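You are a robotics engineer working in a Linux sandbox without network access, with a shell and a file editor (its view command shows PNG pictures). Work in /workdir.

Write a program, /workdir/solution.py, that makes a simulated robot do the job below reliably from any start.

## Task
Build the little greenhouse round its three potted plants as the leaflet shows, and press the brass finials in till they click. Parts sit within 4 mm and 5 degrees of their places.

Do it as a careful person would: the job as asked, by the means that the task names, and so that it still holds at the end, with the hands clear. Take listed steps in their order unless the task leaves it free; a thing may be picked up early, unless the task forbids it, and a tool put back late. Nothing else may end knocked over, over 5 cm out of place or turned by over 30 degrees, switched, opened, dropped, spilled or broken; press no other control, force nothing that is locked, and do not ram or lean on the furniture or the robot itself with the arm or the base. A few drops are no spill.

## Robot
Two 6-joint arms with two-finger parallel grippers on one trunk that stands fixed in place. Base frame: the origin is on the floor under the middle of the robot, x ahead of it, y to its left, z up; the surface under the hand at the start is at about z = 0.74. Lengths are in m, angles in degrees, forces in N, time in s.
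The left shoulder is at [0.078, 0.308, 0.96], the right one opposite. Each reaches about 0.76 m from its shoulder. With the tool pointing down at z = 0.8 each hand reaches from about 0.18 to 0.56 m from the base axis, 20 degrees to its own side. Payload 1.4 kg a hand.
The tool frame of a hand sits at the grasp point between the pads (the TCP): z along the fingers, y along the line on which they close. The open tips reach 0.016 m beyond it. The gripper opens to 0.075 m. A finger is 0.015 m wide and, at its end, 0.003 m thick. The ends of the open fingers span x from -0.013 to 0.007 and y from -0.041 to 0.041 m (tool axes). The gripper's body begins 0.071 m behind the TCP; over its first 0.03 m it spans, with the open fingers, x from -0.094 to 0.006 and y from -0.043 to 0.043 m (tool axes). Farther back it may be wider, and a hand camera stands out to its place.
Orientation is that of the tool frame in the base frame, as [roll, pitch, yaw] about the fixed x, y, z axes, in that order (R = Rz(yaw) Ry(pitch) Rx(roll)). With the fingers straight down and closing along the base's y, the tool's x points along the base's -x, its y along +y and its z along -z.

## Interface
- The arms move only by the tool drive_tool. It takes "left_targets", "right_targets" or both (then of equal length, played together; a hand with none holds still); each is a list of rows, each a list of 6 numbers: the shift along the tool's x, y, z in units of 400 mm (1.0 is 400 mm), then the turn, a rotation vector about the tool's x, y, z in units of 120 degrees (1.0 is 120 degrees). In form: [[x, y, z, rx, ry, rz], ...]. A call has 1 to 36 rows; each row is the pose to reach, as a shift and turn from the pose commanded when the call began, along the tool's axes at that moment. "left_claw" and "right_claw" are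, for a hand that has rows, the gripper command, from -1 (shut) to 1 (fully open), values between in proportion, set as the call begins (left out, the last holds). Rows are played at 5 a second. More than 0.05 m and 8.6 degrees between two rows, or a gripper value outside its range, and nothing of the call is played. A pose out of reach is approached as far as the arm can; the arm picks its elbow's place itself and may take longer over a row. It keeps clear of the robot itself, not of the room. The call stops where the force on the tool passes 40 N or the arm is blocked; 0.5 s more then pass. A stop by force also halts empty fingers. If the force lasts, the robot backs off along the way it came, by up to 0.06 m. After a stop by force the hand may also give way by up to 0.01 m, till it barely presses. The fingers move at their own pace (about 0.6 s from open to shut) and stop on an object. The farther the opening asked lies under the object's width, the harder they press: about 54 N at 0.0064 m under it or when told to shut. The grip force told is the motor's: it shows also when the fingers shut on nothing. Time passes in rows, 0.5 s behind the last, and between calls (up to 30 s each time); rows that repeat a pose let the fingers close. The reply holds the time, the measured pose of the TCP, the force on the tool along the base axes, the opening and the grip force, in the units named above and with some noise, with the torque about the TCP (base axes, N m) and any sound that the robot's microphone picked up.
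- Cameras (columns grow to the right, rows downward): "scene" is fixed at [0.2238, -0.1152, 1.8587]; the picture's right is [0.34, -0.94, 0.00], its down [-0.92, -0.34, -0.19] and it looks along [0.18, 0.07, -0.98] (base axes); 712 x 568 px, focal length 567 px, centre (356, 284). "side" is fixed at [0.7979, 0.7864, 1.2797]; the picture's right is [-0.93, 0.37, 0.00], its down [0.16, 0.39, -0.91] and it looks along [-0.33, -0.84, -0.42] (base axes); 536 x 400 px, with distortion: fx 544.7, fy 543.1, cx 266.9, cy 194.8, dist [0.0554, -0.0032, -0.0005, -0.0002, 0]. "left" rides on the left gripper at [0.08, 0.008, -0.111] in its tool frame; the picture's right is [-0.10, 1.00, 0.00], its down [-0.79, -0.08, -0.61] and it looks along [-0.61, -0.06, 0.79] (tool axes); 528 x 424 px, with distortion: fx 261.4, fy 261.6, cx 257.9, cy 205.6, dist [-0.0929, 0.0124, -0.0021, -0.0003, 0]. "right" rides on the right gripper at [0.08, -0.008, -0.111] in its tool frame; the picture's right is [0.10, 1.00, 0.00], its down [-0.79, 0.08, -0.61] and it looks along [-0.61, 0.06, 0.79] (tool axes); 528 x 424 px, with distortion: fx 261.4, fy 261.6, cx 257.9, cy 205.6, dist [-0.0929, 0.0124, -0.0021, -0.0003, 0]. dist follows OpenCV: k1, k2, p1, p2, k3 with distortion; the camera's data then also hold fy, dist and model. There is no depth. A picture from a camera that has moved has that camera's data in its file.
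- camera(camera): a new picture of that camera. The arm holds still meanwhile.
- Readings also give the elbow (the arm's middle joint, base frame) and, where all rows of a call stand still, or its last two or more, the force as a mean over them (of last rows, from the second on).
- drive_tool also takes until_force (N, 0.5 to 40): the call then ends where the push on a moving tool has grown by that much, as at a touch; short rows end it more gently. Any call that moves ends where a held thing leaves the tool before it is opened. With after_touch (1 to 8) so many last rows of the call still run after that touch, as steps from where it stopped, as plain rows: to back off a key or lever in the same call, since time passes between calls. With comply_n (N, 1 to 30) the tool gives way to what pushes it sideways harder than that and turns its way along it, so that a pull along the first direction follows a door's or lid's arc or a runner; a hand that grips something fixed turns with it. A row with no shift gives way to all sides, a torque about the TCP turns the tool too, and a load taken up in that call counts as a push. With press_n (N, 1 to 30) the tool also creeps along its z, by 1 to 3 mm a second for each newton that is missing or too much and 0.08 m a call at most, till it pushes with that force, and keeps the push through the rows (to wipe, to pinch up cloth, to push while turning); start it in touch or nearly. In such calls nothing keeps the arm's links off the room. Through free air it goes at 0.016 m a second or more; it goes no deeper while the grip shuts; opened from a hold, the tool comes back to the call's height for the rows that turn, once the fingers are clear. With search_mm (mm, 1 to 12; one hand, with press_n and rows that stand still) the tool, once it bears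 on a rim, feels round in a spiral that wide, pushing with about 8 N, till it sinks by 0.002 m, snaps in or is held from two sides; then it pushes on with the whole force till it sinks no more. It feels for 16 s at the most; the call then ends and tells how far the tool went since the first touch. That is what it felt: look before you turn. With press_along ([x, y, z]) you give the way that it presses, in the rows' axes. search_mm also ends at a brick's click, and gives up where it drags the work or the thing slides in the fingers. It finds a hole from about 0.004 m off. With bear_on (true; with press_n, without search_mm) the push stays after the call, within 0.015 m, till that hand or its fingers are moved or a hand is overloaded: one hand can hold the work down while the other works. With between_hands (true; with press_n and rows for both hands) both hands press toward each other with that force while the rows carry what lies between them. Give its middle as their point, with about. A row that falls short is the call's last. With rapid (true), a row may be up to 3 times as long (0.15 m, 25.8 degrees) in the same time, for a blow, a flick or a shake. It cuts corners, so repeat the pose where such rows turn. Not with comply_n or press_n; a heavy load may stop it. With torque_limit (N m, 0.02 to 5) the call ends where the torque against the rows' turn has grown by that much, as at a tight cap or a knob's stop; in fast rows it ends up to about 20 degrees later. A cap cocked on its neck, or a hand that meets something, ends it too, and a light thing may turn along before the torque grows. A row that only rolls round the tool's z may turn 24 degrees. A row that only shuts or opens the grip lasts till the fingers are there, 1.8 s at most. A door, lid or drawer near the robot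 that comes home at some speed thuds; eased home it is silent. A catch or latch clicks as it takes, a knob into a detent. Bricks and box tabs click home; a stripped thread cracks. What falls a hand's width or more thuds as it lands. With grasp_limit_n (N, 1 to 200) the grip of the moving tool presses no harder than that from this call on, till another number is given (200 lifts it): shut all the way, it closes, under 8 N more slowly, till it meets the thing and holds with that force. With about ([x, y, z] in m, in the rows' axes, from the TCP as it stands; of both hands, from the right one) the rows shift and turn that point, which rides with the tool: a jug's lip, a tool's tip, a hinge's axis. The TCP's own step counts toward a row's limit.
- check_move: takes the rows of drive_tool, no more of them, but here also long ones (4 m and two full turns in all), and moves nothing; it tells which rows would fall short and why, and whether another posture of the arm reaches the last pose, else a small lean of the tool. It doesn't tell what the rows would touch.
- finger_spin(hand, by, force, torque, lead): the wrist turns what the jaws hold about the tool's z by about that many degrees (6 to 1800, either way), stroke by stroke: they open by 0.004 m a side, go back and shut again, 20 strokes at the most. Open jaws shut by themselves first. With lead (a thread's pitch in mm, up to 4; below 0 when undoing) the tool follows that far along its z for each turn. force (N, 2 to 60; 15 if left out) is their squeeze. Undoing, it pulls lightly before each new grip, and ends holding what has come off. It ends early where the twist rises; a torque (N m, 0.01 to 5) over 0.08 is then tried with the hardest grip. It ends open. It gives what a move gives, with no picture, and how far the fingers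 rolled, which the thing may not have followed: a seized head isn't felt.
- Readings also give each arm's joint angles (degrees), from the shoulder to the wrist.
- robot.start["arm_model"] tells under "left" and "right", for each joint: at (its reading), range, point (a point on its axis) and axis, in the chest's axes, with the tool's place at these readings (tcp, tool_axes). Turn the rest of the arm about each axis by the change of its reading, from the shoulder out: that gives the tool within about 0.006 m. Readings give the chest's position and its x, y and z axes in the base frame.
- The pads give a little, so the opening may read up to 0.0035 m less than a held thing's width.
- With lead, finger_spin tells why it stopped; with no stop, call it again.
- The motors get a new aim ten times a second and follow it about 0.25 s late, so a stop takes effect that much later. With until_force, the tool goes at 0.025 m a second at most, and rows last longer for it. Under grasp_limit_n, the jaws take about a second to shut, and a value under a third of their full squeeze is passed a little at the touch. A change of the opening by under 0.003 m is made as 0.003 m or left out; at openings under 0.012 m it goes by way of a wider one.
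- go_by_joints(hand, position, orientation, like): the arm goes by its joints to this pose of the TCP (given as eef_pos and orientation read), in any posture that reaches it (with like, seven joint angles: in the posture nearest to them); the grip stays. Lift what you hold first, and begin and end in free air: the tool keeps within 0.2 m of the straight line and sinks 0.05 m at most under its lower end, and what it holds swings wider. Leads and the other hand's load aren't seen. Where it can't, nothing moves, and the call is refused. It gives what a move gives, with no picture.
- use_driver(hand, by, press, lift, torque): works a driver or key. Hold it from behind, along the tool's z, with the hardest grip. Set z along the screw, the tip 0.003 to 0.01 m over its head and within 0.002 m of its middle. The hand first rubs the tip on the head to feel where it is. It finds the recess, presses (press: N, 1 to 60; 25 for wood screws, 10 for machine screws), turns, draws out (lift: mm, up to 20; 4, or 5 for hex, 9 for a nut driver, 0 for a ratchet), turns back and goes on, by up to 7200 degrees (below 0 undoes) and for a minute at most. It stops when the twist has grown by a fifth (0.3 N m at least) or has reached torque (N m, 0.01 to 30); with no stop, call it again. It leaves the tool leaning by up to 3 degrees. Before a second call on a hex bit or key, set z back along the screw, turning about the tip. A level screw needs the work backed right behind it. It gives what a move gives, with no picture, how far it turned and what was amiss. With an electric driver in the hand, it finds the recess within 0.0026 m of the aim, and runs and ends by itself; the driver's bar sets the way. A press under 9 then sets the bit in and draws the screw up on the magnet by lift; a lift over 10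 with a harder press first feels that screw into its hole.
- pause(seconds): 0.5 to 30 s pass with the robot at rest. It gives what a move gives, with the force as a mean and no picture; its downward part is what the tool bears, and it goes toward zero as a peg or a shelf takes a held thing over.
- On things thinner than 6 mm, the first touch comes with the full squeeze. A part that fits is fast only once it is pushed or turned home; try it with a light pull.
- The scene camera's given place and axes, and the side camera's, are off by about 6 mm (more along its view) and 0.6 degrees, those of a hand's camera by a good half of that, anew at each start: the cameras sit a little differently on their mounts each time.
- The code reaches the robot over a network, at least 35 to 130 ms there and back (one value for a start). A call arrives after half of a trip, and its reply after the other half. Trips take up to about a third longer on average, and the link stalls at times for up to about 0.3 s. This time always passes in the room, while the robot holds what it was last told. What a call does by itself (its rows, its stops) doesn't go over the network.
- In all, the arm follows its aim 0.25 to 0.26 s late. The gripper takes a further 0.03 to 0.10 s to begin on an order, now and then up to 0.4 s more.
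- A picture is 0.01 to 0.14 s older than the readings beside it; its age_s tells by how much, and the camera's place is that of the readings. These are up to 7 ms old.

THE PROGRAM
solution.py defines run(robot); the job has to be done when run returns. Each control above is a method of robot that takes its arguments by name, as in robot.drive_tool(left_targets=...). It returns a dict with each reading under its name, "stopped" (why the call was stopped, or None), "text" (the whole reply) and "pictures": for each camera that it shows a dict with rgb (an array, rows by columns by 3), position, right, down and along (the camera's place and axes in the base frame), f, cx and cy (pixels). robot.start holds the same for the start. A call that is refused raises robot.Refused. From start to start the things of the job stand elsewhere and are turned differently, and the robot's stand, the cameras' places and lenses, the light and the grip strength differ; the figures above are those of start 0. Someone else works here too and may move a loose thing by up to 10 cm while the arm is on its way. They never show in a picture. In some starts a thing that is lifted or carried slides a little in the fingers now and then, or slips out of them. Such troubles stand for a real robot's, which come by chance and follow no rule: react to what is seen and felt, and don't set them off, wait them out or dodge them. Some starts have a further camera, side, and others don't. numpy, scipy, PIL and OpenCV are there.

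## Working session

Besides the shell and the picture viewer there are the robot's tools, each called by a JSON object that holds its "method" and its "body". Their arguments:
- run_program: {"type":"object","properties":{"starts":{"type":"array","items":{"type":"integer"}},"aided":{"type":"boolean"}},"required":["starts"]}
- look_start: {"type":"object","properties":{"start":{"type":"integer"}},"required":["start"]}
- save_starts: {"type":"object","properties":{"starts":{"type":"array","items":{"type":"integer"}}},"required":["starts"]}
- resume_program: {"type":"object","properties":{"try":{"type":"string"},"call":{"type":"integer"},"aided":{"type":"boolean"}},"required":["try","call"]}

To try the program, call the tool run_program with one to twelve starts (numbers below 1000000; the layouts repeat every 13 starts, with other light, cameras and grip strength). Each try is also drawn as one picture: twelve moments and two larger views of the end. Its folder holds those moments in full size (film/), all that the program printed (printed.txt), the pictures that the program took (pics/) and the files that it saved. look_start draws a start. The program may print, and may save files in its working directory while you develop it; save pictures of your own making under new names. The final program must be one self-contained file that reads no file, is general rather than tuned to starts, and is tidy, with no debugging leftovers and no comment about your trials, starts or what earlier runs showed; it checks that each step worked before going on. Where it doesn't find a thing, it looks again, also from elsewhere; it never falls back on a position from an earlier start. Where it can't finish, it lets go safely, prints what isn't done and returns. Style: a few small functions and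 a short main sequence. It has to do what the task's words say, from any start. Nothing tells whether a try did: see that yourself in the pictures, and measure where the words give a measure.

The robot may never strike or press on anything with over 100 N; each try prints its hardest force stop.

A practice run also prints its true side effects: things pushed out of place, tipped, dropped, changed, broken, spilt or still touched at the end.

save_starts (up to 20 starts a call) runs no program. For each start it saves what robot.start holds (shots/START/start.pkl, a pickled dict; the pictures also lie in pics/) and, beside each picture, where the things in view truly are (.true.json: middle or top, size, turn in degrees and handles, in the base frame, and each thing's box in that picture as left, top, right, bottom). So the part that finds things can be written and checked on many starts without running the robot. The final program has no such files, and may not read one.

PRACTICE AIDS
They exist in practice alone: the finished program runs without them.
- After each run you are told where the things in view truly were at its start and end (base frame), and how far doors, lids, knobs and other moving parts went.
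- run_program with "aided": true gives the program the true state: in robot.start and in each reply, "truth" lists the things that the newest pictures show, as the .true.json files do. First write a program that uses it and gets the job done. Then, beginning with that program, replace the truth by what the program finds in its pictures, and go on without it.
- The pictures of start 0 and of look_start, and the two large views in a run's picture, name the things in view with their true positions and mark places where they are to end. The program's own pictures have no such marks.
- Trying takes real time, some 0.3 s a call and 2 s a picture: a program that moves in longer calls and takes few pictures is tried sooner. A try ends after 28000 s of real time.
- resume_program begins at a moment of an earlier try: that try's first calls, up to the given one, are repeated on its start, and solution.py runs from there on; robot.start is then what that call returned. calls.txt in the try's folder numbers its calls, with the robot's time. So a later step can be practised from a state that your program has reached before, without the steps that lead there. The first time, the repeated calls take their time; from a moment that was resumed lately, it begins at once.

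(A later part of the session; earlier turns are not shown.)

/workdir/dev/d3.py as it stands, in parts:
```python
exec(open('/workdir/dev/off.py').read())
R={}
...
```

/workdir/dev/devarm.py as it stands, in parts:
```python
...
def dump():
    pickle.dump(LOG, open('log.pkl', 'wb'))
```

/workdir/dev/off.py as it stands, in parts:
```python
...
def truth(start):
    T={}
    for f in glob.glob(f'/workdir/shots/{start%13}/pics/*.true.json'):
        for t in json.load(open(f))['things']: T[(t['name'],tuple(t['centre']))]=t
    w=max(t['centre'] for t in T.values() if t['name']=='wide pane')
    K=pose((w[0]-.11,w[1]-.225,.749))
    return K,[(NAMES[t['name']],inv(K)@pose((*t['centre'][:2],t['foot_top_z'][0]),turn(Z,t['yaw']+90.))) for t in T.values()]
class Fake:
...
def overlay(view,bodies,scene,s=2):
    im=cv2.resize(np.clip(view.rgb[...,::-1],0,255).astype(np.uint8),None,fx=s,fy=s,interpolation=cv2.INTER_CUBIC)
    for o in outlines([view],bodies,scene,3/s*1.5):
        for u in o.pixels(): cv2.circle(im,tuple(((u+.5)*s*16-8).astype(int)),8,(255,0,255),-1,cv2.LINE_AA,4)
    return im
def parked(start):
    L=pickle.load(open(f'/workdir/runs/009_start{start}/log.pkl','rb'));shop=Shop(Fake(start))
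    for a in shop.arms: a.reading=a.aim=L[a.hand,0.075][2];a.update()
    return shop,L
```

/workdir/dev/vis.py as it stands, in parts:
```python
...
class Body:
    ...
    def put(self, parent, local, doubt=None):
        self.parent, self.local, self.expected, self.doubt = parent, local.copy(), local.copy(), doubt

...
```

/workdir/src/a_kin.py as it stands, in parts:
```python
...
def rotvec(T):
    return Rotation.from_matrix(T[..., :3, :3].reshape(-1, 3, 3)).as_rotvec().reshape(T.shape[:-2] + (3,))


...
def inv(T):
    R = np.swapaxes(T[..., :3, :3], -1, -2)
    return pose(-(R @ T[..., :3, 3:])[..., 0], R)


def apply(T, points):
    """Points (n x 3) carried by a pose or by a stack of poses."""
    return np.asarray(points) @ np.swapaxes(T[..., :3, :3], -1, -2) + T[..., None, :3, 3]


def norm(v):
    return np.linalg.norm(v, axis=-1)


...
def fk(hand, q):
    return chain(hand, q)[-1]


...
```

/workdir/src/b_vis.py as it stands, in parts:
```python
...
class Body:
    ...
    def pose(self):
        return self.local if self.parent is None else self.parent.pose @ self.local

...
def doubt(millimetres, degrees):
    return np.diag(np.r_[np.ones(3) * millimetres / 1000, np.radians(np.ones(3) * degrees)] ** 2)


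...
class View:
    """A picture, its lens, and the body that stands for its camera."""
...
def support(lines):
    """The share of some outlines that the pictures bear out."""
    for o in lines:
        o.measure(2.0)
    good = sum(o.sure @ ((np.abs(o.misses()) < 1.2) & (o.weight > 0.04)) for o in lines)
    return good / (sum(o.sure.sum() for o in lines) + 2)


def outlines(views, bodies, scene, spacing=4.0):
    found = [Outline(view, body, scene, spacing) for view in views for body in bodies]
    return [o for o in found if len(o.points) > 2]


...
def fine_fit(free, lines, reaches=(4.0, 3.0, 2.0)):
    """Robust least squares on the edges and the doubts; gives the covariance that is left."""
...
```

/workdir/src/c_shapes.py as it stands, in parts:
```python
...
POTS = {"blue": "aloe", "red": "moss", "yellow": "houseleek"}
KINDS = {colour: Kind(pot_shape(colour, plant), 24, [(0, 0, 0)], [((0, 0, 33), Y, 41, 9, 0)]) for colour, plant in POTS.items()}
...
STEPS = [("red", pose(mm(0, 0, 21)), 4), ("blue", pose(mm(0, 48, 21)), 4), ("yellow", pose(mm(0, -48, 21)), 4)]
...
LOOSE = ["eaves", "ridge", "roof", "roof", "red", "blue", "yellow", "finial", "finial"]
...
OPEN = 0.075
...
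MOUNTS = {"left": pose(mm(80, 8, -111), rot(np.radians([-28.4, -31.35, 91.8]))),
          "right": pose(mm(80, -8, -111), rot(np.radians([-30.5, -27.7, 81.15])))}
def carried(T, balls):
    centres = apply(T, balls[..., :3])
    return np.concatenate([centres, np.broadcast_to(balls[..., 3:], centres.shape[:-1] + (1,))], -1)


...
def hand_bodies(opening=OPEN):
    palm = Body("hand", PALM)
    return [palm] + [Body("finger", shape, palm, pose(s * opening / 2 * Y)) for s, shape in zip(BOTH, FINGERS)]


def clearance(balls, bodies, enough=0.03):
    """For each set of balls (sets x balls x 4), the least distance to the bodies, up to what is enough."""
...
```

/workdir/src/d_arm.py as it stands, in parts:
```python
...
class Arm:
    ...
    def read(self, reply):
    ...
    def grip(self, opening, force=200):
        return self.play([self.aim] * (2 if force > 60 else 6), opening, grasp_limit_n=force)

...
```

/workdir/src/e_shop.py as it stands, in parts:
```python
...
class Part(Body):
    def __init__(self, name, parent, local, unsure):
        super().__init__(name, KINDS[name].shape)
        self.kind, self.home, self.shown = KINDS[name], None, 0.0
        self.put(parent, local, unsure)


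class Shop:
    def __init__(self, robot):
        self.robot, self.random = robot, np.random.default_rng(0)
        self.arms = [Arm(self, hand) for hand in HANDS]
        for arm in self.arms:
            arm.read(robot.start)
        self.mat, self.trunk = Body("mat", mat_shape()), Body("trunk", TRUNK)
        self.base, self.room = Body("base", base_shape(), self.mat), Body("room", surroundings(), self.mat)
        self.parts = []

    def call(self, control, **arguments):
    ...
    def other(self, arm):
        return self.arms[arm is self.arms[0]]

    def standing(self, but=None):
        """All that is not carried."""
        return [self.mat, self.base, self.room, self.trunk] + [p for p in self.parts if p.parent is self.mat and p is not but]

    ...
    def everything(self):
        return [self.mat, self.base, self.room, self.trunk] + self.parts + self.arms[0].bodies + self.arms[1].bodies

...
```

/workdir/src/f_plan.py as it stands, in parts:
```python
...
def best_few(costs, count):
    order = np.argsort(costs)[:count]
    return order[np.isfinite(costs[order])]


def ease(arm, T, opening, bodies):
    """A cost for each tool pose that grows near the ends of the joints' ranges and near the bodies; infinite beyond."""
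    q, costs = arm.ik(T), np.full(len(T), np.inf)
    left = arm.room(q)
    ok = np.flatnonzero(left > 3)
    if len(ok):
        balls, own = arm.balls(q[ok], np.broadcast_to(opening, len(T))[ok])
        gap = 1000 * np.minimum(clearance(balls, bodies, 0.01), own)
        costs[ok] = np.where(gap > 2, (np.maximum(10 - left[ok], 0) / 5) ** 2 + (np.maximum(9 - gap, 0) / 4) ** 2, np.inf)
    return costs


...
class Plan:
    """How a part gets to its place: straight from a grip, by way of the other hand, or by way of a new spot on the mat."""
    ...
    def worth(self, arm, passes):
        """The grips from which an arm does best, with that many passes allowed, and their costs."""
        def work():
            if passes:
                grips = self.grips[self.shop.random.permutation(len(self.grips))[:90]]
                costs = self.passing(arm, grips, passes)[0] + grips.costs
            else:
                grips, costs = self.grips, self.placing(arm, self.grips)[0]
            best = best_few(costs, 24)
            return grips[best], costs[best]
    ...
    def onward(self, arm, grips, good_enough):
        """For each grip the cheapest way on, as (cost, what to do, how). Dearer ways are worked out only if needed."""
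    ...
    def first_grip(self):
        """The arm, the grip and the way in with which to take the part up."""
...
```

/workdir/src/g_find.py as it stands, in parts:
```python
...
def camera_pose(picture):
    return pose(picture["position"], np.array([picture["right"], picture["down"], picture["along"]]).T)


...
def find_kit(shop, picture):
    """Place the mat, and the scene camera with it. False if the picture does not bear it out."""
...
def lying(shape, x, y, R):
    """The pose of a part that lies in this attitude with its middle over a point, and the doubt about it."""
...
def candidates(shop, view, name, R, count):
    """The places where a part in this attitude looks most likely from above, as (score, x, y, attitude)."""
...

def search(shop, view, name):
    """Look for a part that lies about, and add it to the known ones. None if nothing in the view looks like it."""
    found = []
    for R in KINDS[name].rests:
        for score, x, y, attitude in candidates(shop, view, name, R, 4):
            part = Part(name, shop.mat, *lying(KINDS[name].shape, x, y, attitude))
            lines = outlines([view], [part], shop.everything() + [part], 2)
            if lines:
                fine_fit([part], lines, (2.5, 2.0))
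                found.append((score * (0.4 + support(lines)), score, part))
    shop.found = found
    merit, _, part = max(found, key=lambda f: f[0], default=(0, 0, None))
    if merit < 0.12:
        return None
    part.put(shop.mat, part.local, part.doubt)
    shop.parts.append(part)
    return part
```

```bash
cd /workdir && python - <<'EOF'
s=open('/workdir/src/g_find.py').read()
a=s.index('def search')
s=s[:a]+'''def sightings(shop, view, name):
    """Parts of this name that may be lying about in a view, each with its merit."""
    found, kind = [], KINDS[name]
    for R in kind.rests:
        for score, x, y, attitude in candidates(shop, view, name, R, 5):
            part = Part(name, shop.mat, *lying(kind.shape, x, y, attitude))
            lines = outlines([view], [part], shop.everything() + [part], 2)
            room_for_it = clearance(carried(pose(0.008 * Z) @ part.pose, kind.balls)[None], shop.standing())[0] > -0.005
            if lines and room_for_it and all(norm(part.middle() - place) > 0.012 for place in shop.mirages):
                fine_fit([part], lines, (2.5, 2.0))
                part.put(shop.mat, part.local, part.doubt)
                found.append((score * (0.4 + support(lines)), part))
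    return found


def search(shop, view, names, least=0.15):
    """Add to the known parts those of these names that a view shows, the plainest first."""
    names = list(names)
    while names:
        rivals = set(names) & set(POTS) if names[0] in POTS else names[:1]
        merit, part = max([s for name in sorted(rivals) for s in sightings(shop, view, name)], key=lambda s: s[0], default=(0, None))
        if merit > least:
            shop.parts.append(part)
        names.remove(part.name if merit > least else names[0])


def fit_mount(shop, arm):
    """Find how a hand's camera sits from where it sees the fingers."""
    shots = []
    for opening in (OPEN, 0.02):
        arm.grip(opening)
        palm, *fingers = hand_bodies(arm.opening)
        palm.put(None, arm.body.pose)
        shots.append((shop.robot.camera(camera=arm.hand)["pictures"][arm.hand], palm, fingers))
    arm.eye.put(arm.body, MOUNTS[arm.hand], doubt(2.5, 0.25))
    for picture, palm, fingers in shots:
        palm.put(None, arm.body.pose)
    for reaches in ((7.0, 4.0), (3.0, 2.0)):
        fine_fit([arm.eye], [o for picture, palm, fingers in shots for o in outlines([View(picture, arm.eye)], fingers, [palm] + fingers)], reaches)
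'''
open('/workdir/src/g_find.py','w').write(s)
s=open('/workdir/src/e_shop.py').read()
s=s.replace('''        self.put(parent, local, unsure)

''','''        self.put(parent, local, unsure)

    def middle(self):
        return apply(self.pose, self.shape.middle)[0]

''',1)
s=s.replace("        self.parts = []\n","        self.parts, self.mirages, self.overhead = [], [], None\n")
open('/workdir/src/e_shop.py','w').write(s)
EOF
cat > dev/d2.py <<'EOF'
exec(open('/workdir/dev/off.py').read())
for s in map(int,sys.argv[1:]):
    shop,L=parked(s);t0=time.time();K,TL=truth(s)
    ok=find_kit(shop,L['scene'])
    v=View(L['scene'],shop.overhead);txt=f'{s} {ok}';search(shop,v,LOOSE)
    for p in shop.parts[10:]:
        c=apply(p.local,p.shape.middle)[0];n=p.name
        e=min([norm(T[:2,3]-c[:2]) for m,T in TL if m==n]+[9])*1000
        txt+=f" {n}"+(f"[{e:.0f}]" if e<30 else f"({c[0]*1000:.0f},{c[1]*1000:.0f})")
    print(txt,f'{time.time()-t0:.1f}s')
    pickle.dump([(p.name,p.local) for p in shop.parts],open(f'dev/found{s}.pkl','wb'))
EOF
cat > dev/m1.py <<'EOF'
exec(open('/workdir/dev/off.py').read())
ims=[]
for s in range(12):
    shop,L=parked(s)
    for arm in shop.arms:
        shots=[]
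        for op in (.075,0.0):
            pic,o,q=L[arm.hand,op];palm,*f=hand_bodies(o);palm.put(None,arm.body.pose);shots.append((pic,palm,f))
        given=inv(fk(arm.hand,q))@camera_pose(pic)
        arm.eye.put(arm.body,MOUNTS[arm.hand],doubt(2.5,.25))
        for reaches in ((7.0, 4.0), (3.0, 2.0)):
            lines=[o for pic,palm,f in shots for o in outlines([View(pic,arm.eye)],f,[palm]+f)];C=fine_fit([arm.eye],lines,reaches)
        print(s,arm.hand,arm.eye.local[:3,3]*1000,given[:3,3]*1000,np.degrees(rotvec(inv(MOUNTS[arm.hand])@arm.eye.local)),round(support(lines),2),o)
        if s<2: ims+=[overlay(View(pic,arm.eye),f,[palm]+f,1)[150:] for pic,palm,f in shots]
cv2.imwrite('v/a.png',np.vstack([np.hstack(ims[i:i+2]) for i in range(0,8,2)]))
EOF
export OMP_NUM_THREADS=1; python dev/d2.py 0 1 2 3 4 5 6 7 8 9 10 11 > /tmp/a.txt & python dev/m1.py; wait; cat /tmp/a.txt
```

```text
0 left [  78.17    8.59 -110.13] [  80.71    8.65 -110.91] [0.02 0.07 0.13] 0.51 0.0
0 right [  80.88   -8.66 -109.61] [  81.23   -6.4  -111.29] [0.   0.04 0.05] 0.5 0.0
1 left [  83.39    7.1  -109.96] [  79.71    7.19 -110.83] [ 0.04 -0.08 -0.14] 0.4 0.0
1 right [  76.7    -8.9  -104.59] [  79.18   -8.74 -110.27] [0.06 0.08 0.09] 0.39 0.0
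2 left [  81.07    6.41 -107.9 ] [  81.06    8.59 -111.33] [-0.05 -0.41  0.04] 0.49 0.0
2 right [  77.88   -9.35 -110.72] [  81.8    -7.03 -111.47] [ 0.05 -0.01  0.19] 0.39 0.0
3 left [  78.94    5.98 -109.58] [  80.06    8.69 -110.86] [-0.06 -0.08 -0.2 ] 0.28 0.0
3 right [  81.34   -6.38 -109.22] [  80.65   -6.69 -111.04] [ 0.07  0.03 -0.09] 0.45 0.0
4 left [  79.02    6.95 -110.83] [  81.03    7.86 -111.08] [-0.01 -0.21  0.03] 0.42 0.0
4 right [  81.68   -7.03 -109.06] [  81.63   -8.02 -111.47] [0.02 0.12 0.05] 0.42 0.0
5 left [  79.9     5.29 -110.27] [  80.99    7.06 -110.84] [ 0.11 -0.23  0.08] 0.44 0.0
5 right [  76.56   -7.79 -110.12] [  80.63   -9.32 -110.7 ] [-0.11 -0.08 -0.05] 0.55 0.0
6 left [  74.9     8.9  -105.24] [  81.7     8.09 -110.98] [ 0.03 -0.06  0.01] 0.39 0.0
6 right [  83.96  -10.46 -112.48] [  80.14   -7.79 -109.11] [ 0.06 -0.06  0.1 ] 0.48 0.0
7 left [  74.56    6.51 -106.72] [  80.91    6.86 -110.84] [-0.11 -0.15 -0.15] 0.31 0.0
7 right [  78.2    -7.68 -112.86] [  80.53   -9.83 -110.85] [-0.06 -0.08  0.04] 0.19 0.0
8 left [  78.78    7.35 -103.81] [  79.33    7.89 -110.39] [-0.   -0.31  0.02] 0.47 0.0
8 right [  79.13  -10.43 -111.86] [  78.89   -7.12 -110.49] [-0.08 -0.07 -0.08] 0.3 0.0
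9 left [  78.31    8.28 -110.  ] [  81.31    8.12 -111.08] [-0.03  0.04  0.  ] 0.19 0.0
9 right [  84.28   -8.36 -107.81] [  81.53   -7.99 -111.27] [0.11 0.04 0.06] 0.45 0.0
10 left [  82.95    7.17 -110.73] [  79.49    8.03 -110.28] [ 0.05 -0.17  0.07] 0.53 0.0
10 right [  80.62  -10.2  -110.89] [  78.87   -6.92 -110.32] [-0.   -0.01  0.01] 0.52 0.0
11 left [  82.27   10.05 -111.  ] [  79.75    8.37 -110.68] [ 0.09 -0.06 -0.2 ] 0.42 0.0
11 right [  83.56   -7.28 -112.05] [  79.69   -6.77 -110.32] [ 0.04 -0.02 -0.01] 0.5 0.0
0 True eaves[0] ridge[1] roof[0] roof(-208,-215) yellow[0] red[1] blue[0] finial(-80,331) finial(-200,252) 9.8s
1 True eaves[0] ridge[1] roof[1] roof(-160,-225) yellow[0] red[1] blue[0] finial(-198,289) finial(-17,323) 9.7s
2 True ridge[0] roof[0] roof(-116,-306) red[0] yellow[1] blue[1] finial(-175,452) finial(-243,294) 9.7s
3 True eaves[15] ridge[0] roof[0] roof(-160,-225) yellow[1] blue[1] red[2] finial(-122,326) finial(-18,150) 9.8s
4 True eaves[0] ridge[0] roof[0] roof(-201,-243) red[1] yellow[0] blue[0] finial(-166,116) 10.1s
5 True eaves[1] ridge[1] roof[0] roof(-217,-219) blue[0] yellow[0] red[5] finial(-185,116) finial(-208,312) 10.0s
6 True eaves[0] ridge[2] roof[0] roof(-160,-225) red[2] yellow[1] blue[0] finial(2,326) finial(-150,106) 9.3s
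7 True eaves[0] ridge[0] roof[0] roof(-160,-225) red[1] yellow[1] blue[1] finial(-126,103) finial(-232,199) 9.7s
8 True eaves[1] ridge[1] roof[1] roof(-184,-251) red[1] yellow[1] blue[1] finial(-159,331) finial(55,-101) 9.3s
9 True eaves[0] ridge[0] roof(-160,-225) roof[1] red[1] blue[0] yellow[0] finial(-195,169) finial(-197,262) 9.9s
10 True eaves[1] ridge[1] roof[1] roof(-153,-192) yellow[0] red[0] blue[0] finial(-119,399) finial(-256,382) 9.6s
11 True eaves[0] ridge[0] roof(-160,-225) roof[0] yellow[0] red[0] blue[0] finial(-78,159) finial(-197,57) 9.8s
```

View /workdir/v/a.png

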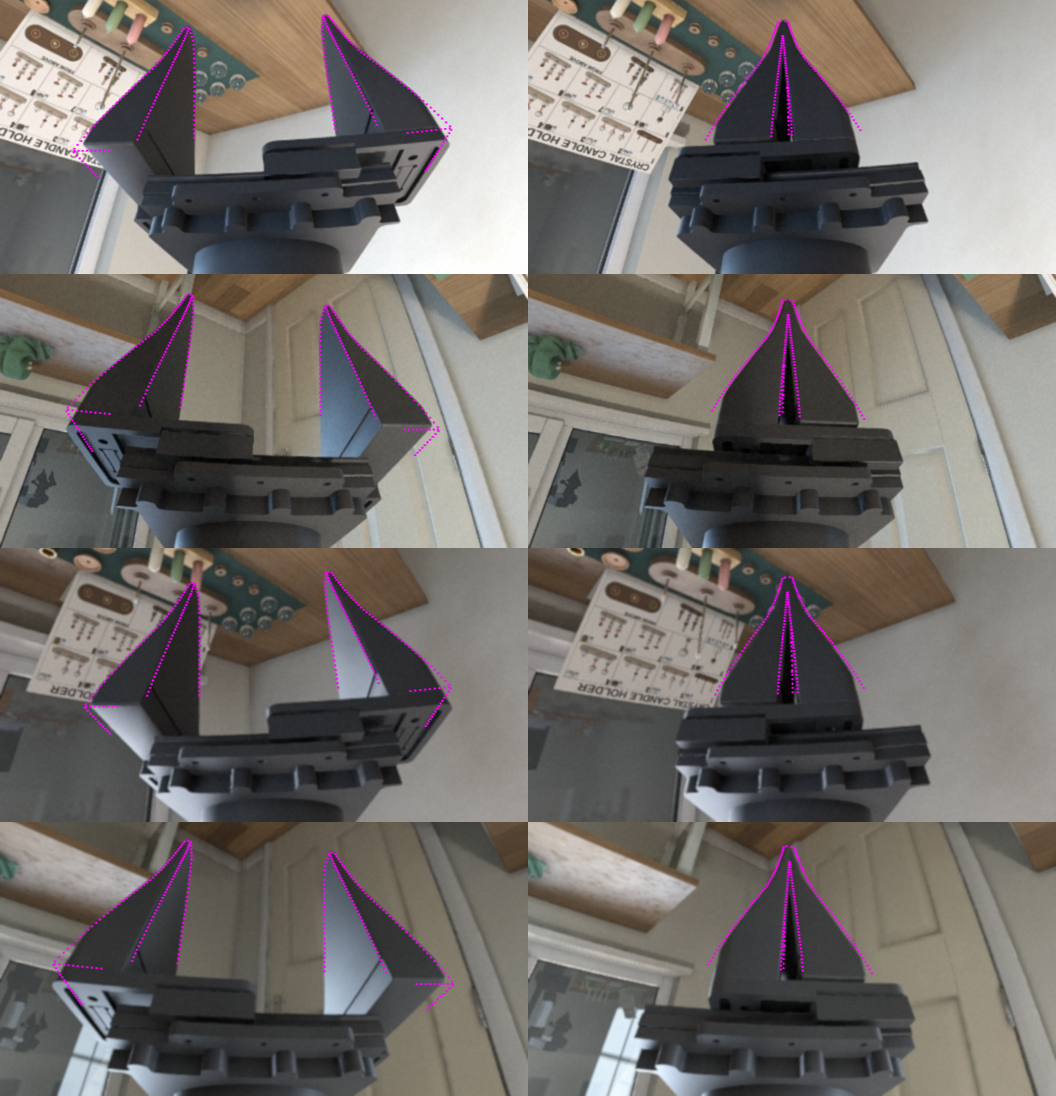

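```bash
cd /workdir && python - <<'EOF'
s=open('/workdir/src/g_find.py').read()
a=s.index("            room_for_it =");b=s.index("    return found\n\n\ndef search")
s=s[:a]+'''            if lines and all(norm(part.middle() - place) > 0.012 for place in shop.mirages):
                fine_fit([part], lines, (2.5, 2.0))
                part.put(shop.mat, part.local, part.doubt)
                others = [body for body in shop.standing() if body is not shop.room]
                if clearance(carried(pose(0.005 * Z) @ part.pose, kind.balls)[None], others)[0] > -0.005:
                    found.append((score * (0.4 + support(lines)), part))
'''+s[b:]
open('/workdir/src/g_find.py','w').write(s)
s=open('/workdir/src/f_plan.py').read()
s=s.replace("best = best_few(costs, 24)","best = best_few(costs + self.shop.random.uniform(0, 1.5, len(costs)) * (costs > costs.min()), 36)")
s=s.replace("costs[ok] = np.where(gap > 2, (np.maximum(10 - left[ok], 0) / 5) ** 2 + (np.maximum(9 - gap, 0) / 4) ** 2, np.inf)",
"costs[ok] = np.where(gap > -2, (np.maximum(10 - left[ok], 0) / 5) ** 2 + (np.maximum(8 - gap, 0) / 4) ** 2 + 1.5 * np.maximum(2 - gap, 0), np.inf)")
open('/workdir/src/f_plan.py','w').write(s)
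EOF
cat >> dev/off.py <<'EOF'
def real(start):
    shop=Shop(Fake(start));K,L=truth(start);shop.mat.put(None,K)
    shop.parts=[Part(n,shop.mat,T,doubt(1,1)) for n,T in pickle.load(open(f'/workdir/dev/found{start}.pkl','rb'))]
    return shop
EOF
cat > dev/g3.py <<'EOF'
exec(open('/workdir/dev/off.py').read())
for start in map(int,sys.argv[1:]):
    shop=real(start);s=f'START {start} {shop.mat.pose[:2,3]}';t0=time.time()
    for name,place,depth in STEPS:
        res=[];some=[p for p in shop.parts if p.name==name and p.home is None]
        for part in some:
            plan=Plan(shop,part,place,depth/1000)
            try: g=plan.first_grip();res.append((plan.cost,part,plan,g))
            except Trouble as e: pass
        if not some: s+=f' | MISSING {name}';continue
        if not res: s+=f' | FAIL {name} {part.local[:2,3]*1000}';part=some[0]
        else:
            c,part,plan,(arm,g,way)=min(res,key=lambda r:r[0]);t=f' | {name} {c:.1f}{arm.hand[0]} t{np.degrees(np.arccos(np.clip(-(part.pose@g.poses[0])[2,2],-1,1))):.0f}'+f' skew{g.skews[0]:.0f}'*bool(g.skews[0]);c0=c
            for k in range(4):
                c,what,how=plan.onward(arm,g,min(plan.worth(a,0)[1].min(initial=99) for a in shop.arms)+2)[0];t+=f' >{what} {c:.1f}'
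                if what!='pass':break
                arm,g=shop.other(arm),how
            if what=='place': t+=f' t{np.degrees(np.arccos(np.clip(-(how[0]@g.poses[0])[2,2],-1,1))):.0f}'+f' drop{how[1]*1000:.0f}'*bool(how[1])
            if c0>4.5 or k or what!='place': s+=t
        part.put(shop.mat,place,doubt(.5,.5));part.home=place
    print(s,f'({time.time()-t0:.0f}s)',flush=True)
EOF
export OMP_NUM_THREADS=1; (python dev/d2.py 2 3 8; python dev/g3.py 0 1 2 3 8)> /tmp/a.txt & python dev/g3.py 4 5 6 7 9 10 11; wait; cat /tmp/a.txt
```

```text
START 4 [ 0.46 -0.07] | MISSING finial (11s)
START 5 [ 0.51 -0.02] | roof 3.9r t0 >park 3.9 (10s)
START 6 [ 0.56 -0.02] | wide 10.2l t8 skew12 >pass 7.9 >place 3.6 t82 drop18 | wide 5.5l t68 skew-16 >place 1.8 t68 | ridge 8.5r t5 >park 6.4 (8s)
START 7 [ 0.56 -0.07] | wide 13.8l t60 skew-8 >pass 12.5 >pass 7.9 >place 3.6 t82 drop18 | wide 4.8l t75 skew-12 >place 2.6 t75 (7s)
START 9 [0.46 0.04] (11s)
START 10 [0.56 0.04] | wide 10.7l t8 skew12 >pass 8.2 >place 4.1 t82 drop18 | wide 7.2l t60 skew-20 >place 1.7 t60 | narrow 9.2l t23 >pass 9.2 >place 4.7 t90 drop18 | ridge 5.1r t45 >park 4.8 | finial 6.1l t1 >place 1.4 t90 (7s)
START 11 [0.51 0.04] | finial 7.7l t30 >park 6.3 (10s)
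2 True eaves[1] ridge[0] roof[0] roof(-116,-306) red[0] yellow[1] blue[1] finial(-175,452) finial(-243,294) 9.9s
3 True eaves[0] ridge[0] roof[0] roof(-160,-225) yellow[1] blue[1] red[2] finial(-122,326) finial(-18,150) 9.5s
8 True eaves[1] ridge[1] roof[1] roof(-184,-251) red[1] yellow[1] blue[1] finial(-159,331) 9.6s
START 0 [ 0.56 -0.12] | red 5.5l t23 >park 4.1 | FAIL post [100. 365.] | wide 12.6r t53 skew16 >pass 8.5 >place 4.1 t90 drop18 | wide 4.9l t75 skew-12 >place 2.6 t75 | finial 11.7r t53 >place 2.6 t38 (8s)
START 1 [ 0.46 -0.02] | finial 6.8l t7 >park 5.9 (12s)
START 2 [ 0.51 -0.12] (9s)
START 3 [0.56 0.04] | wide 10.7l t8 skew12 >pass 8.2 >place 4.1 t82 drop18 | wide 7.2l t60 skew-20 >place 1.7 t60 | narrow 9.2l t23 >pass 9.2 >place 4.7 t90 drop18 (7s)
START 8 [ 0.51 -0.07] | MISSING finial (9s)
```

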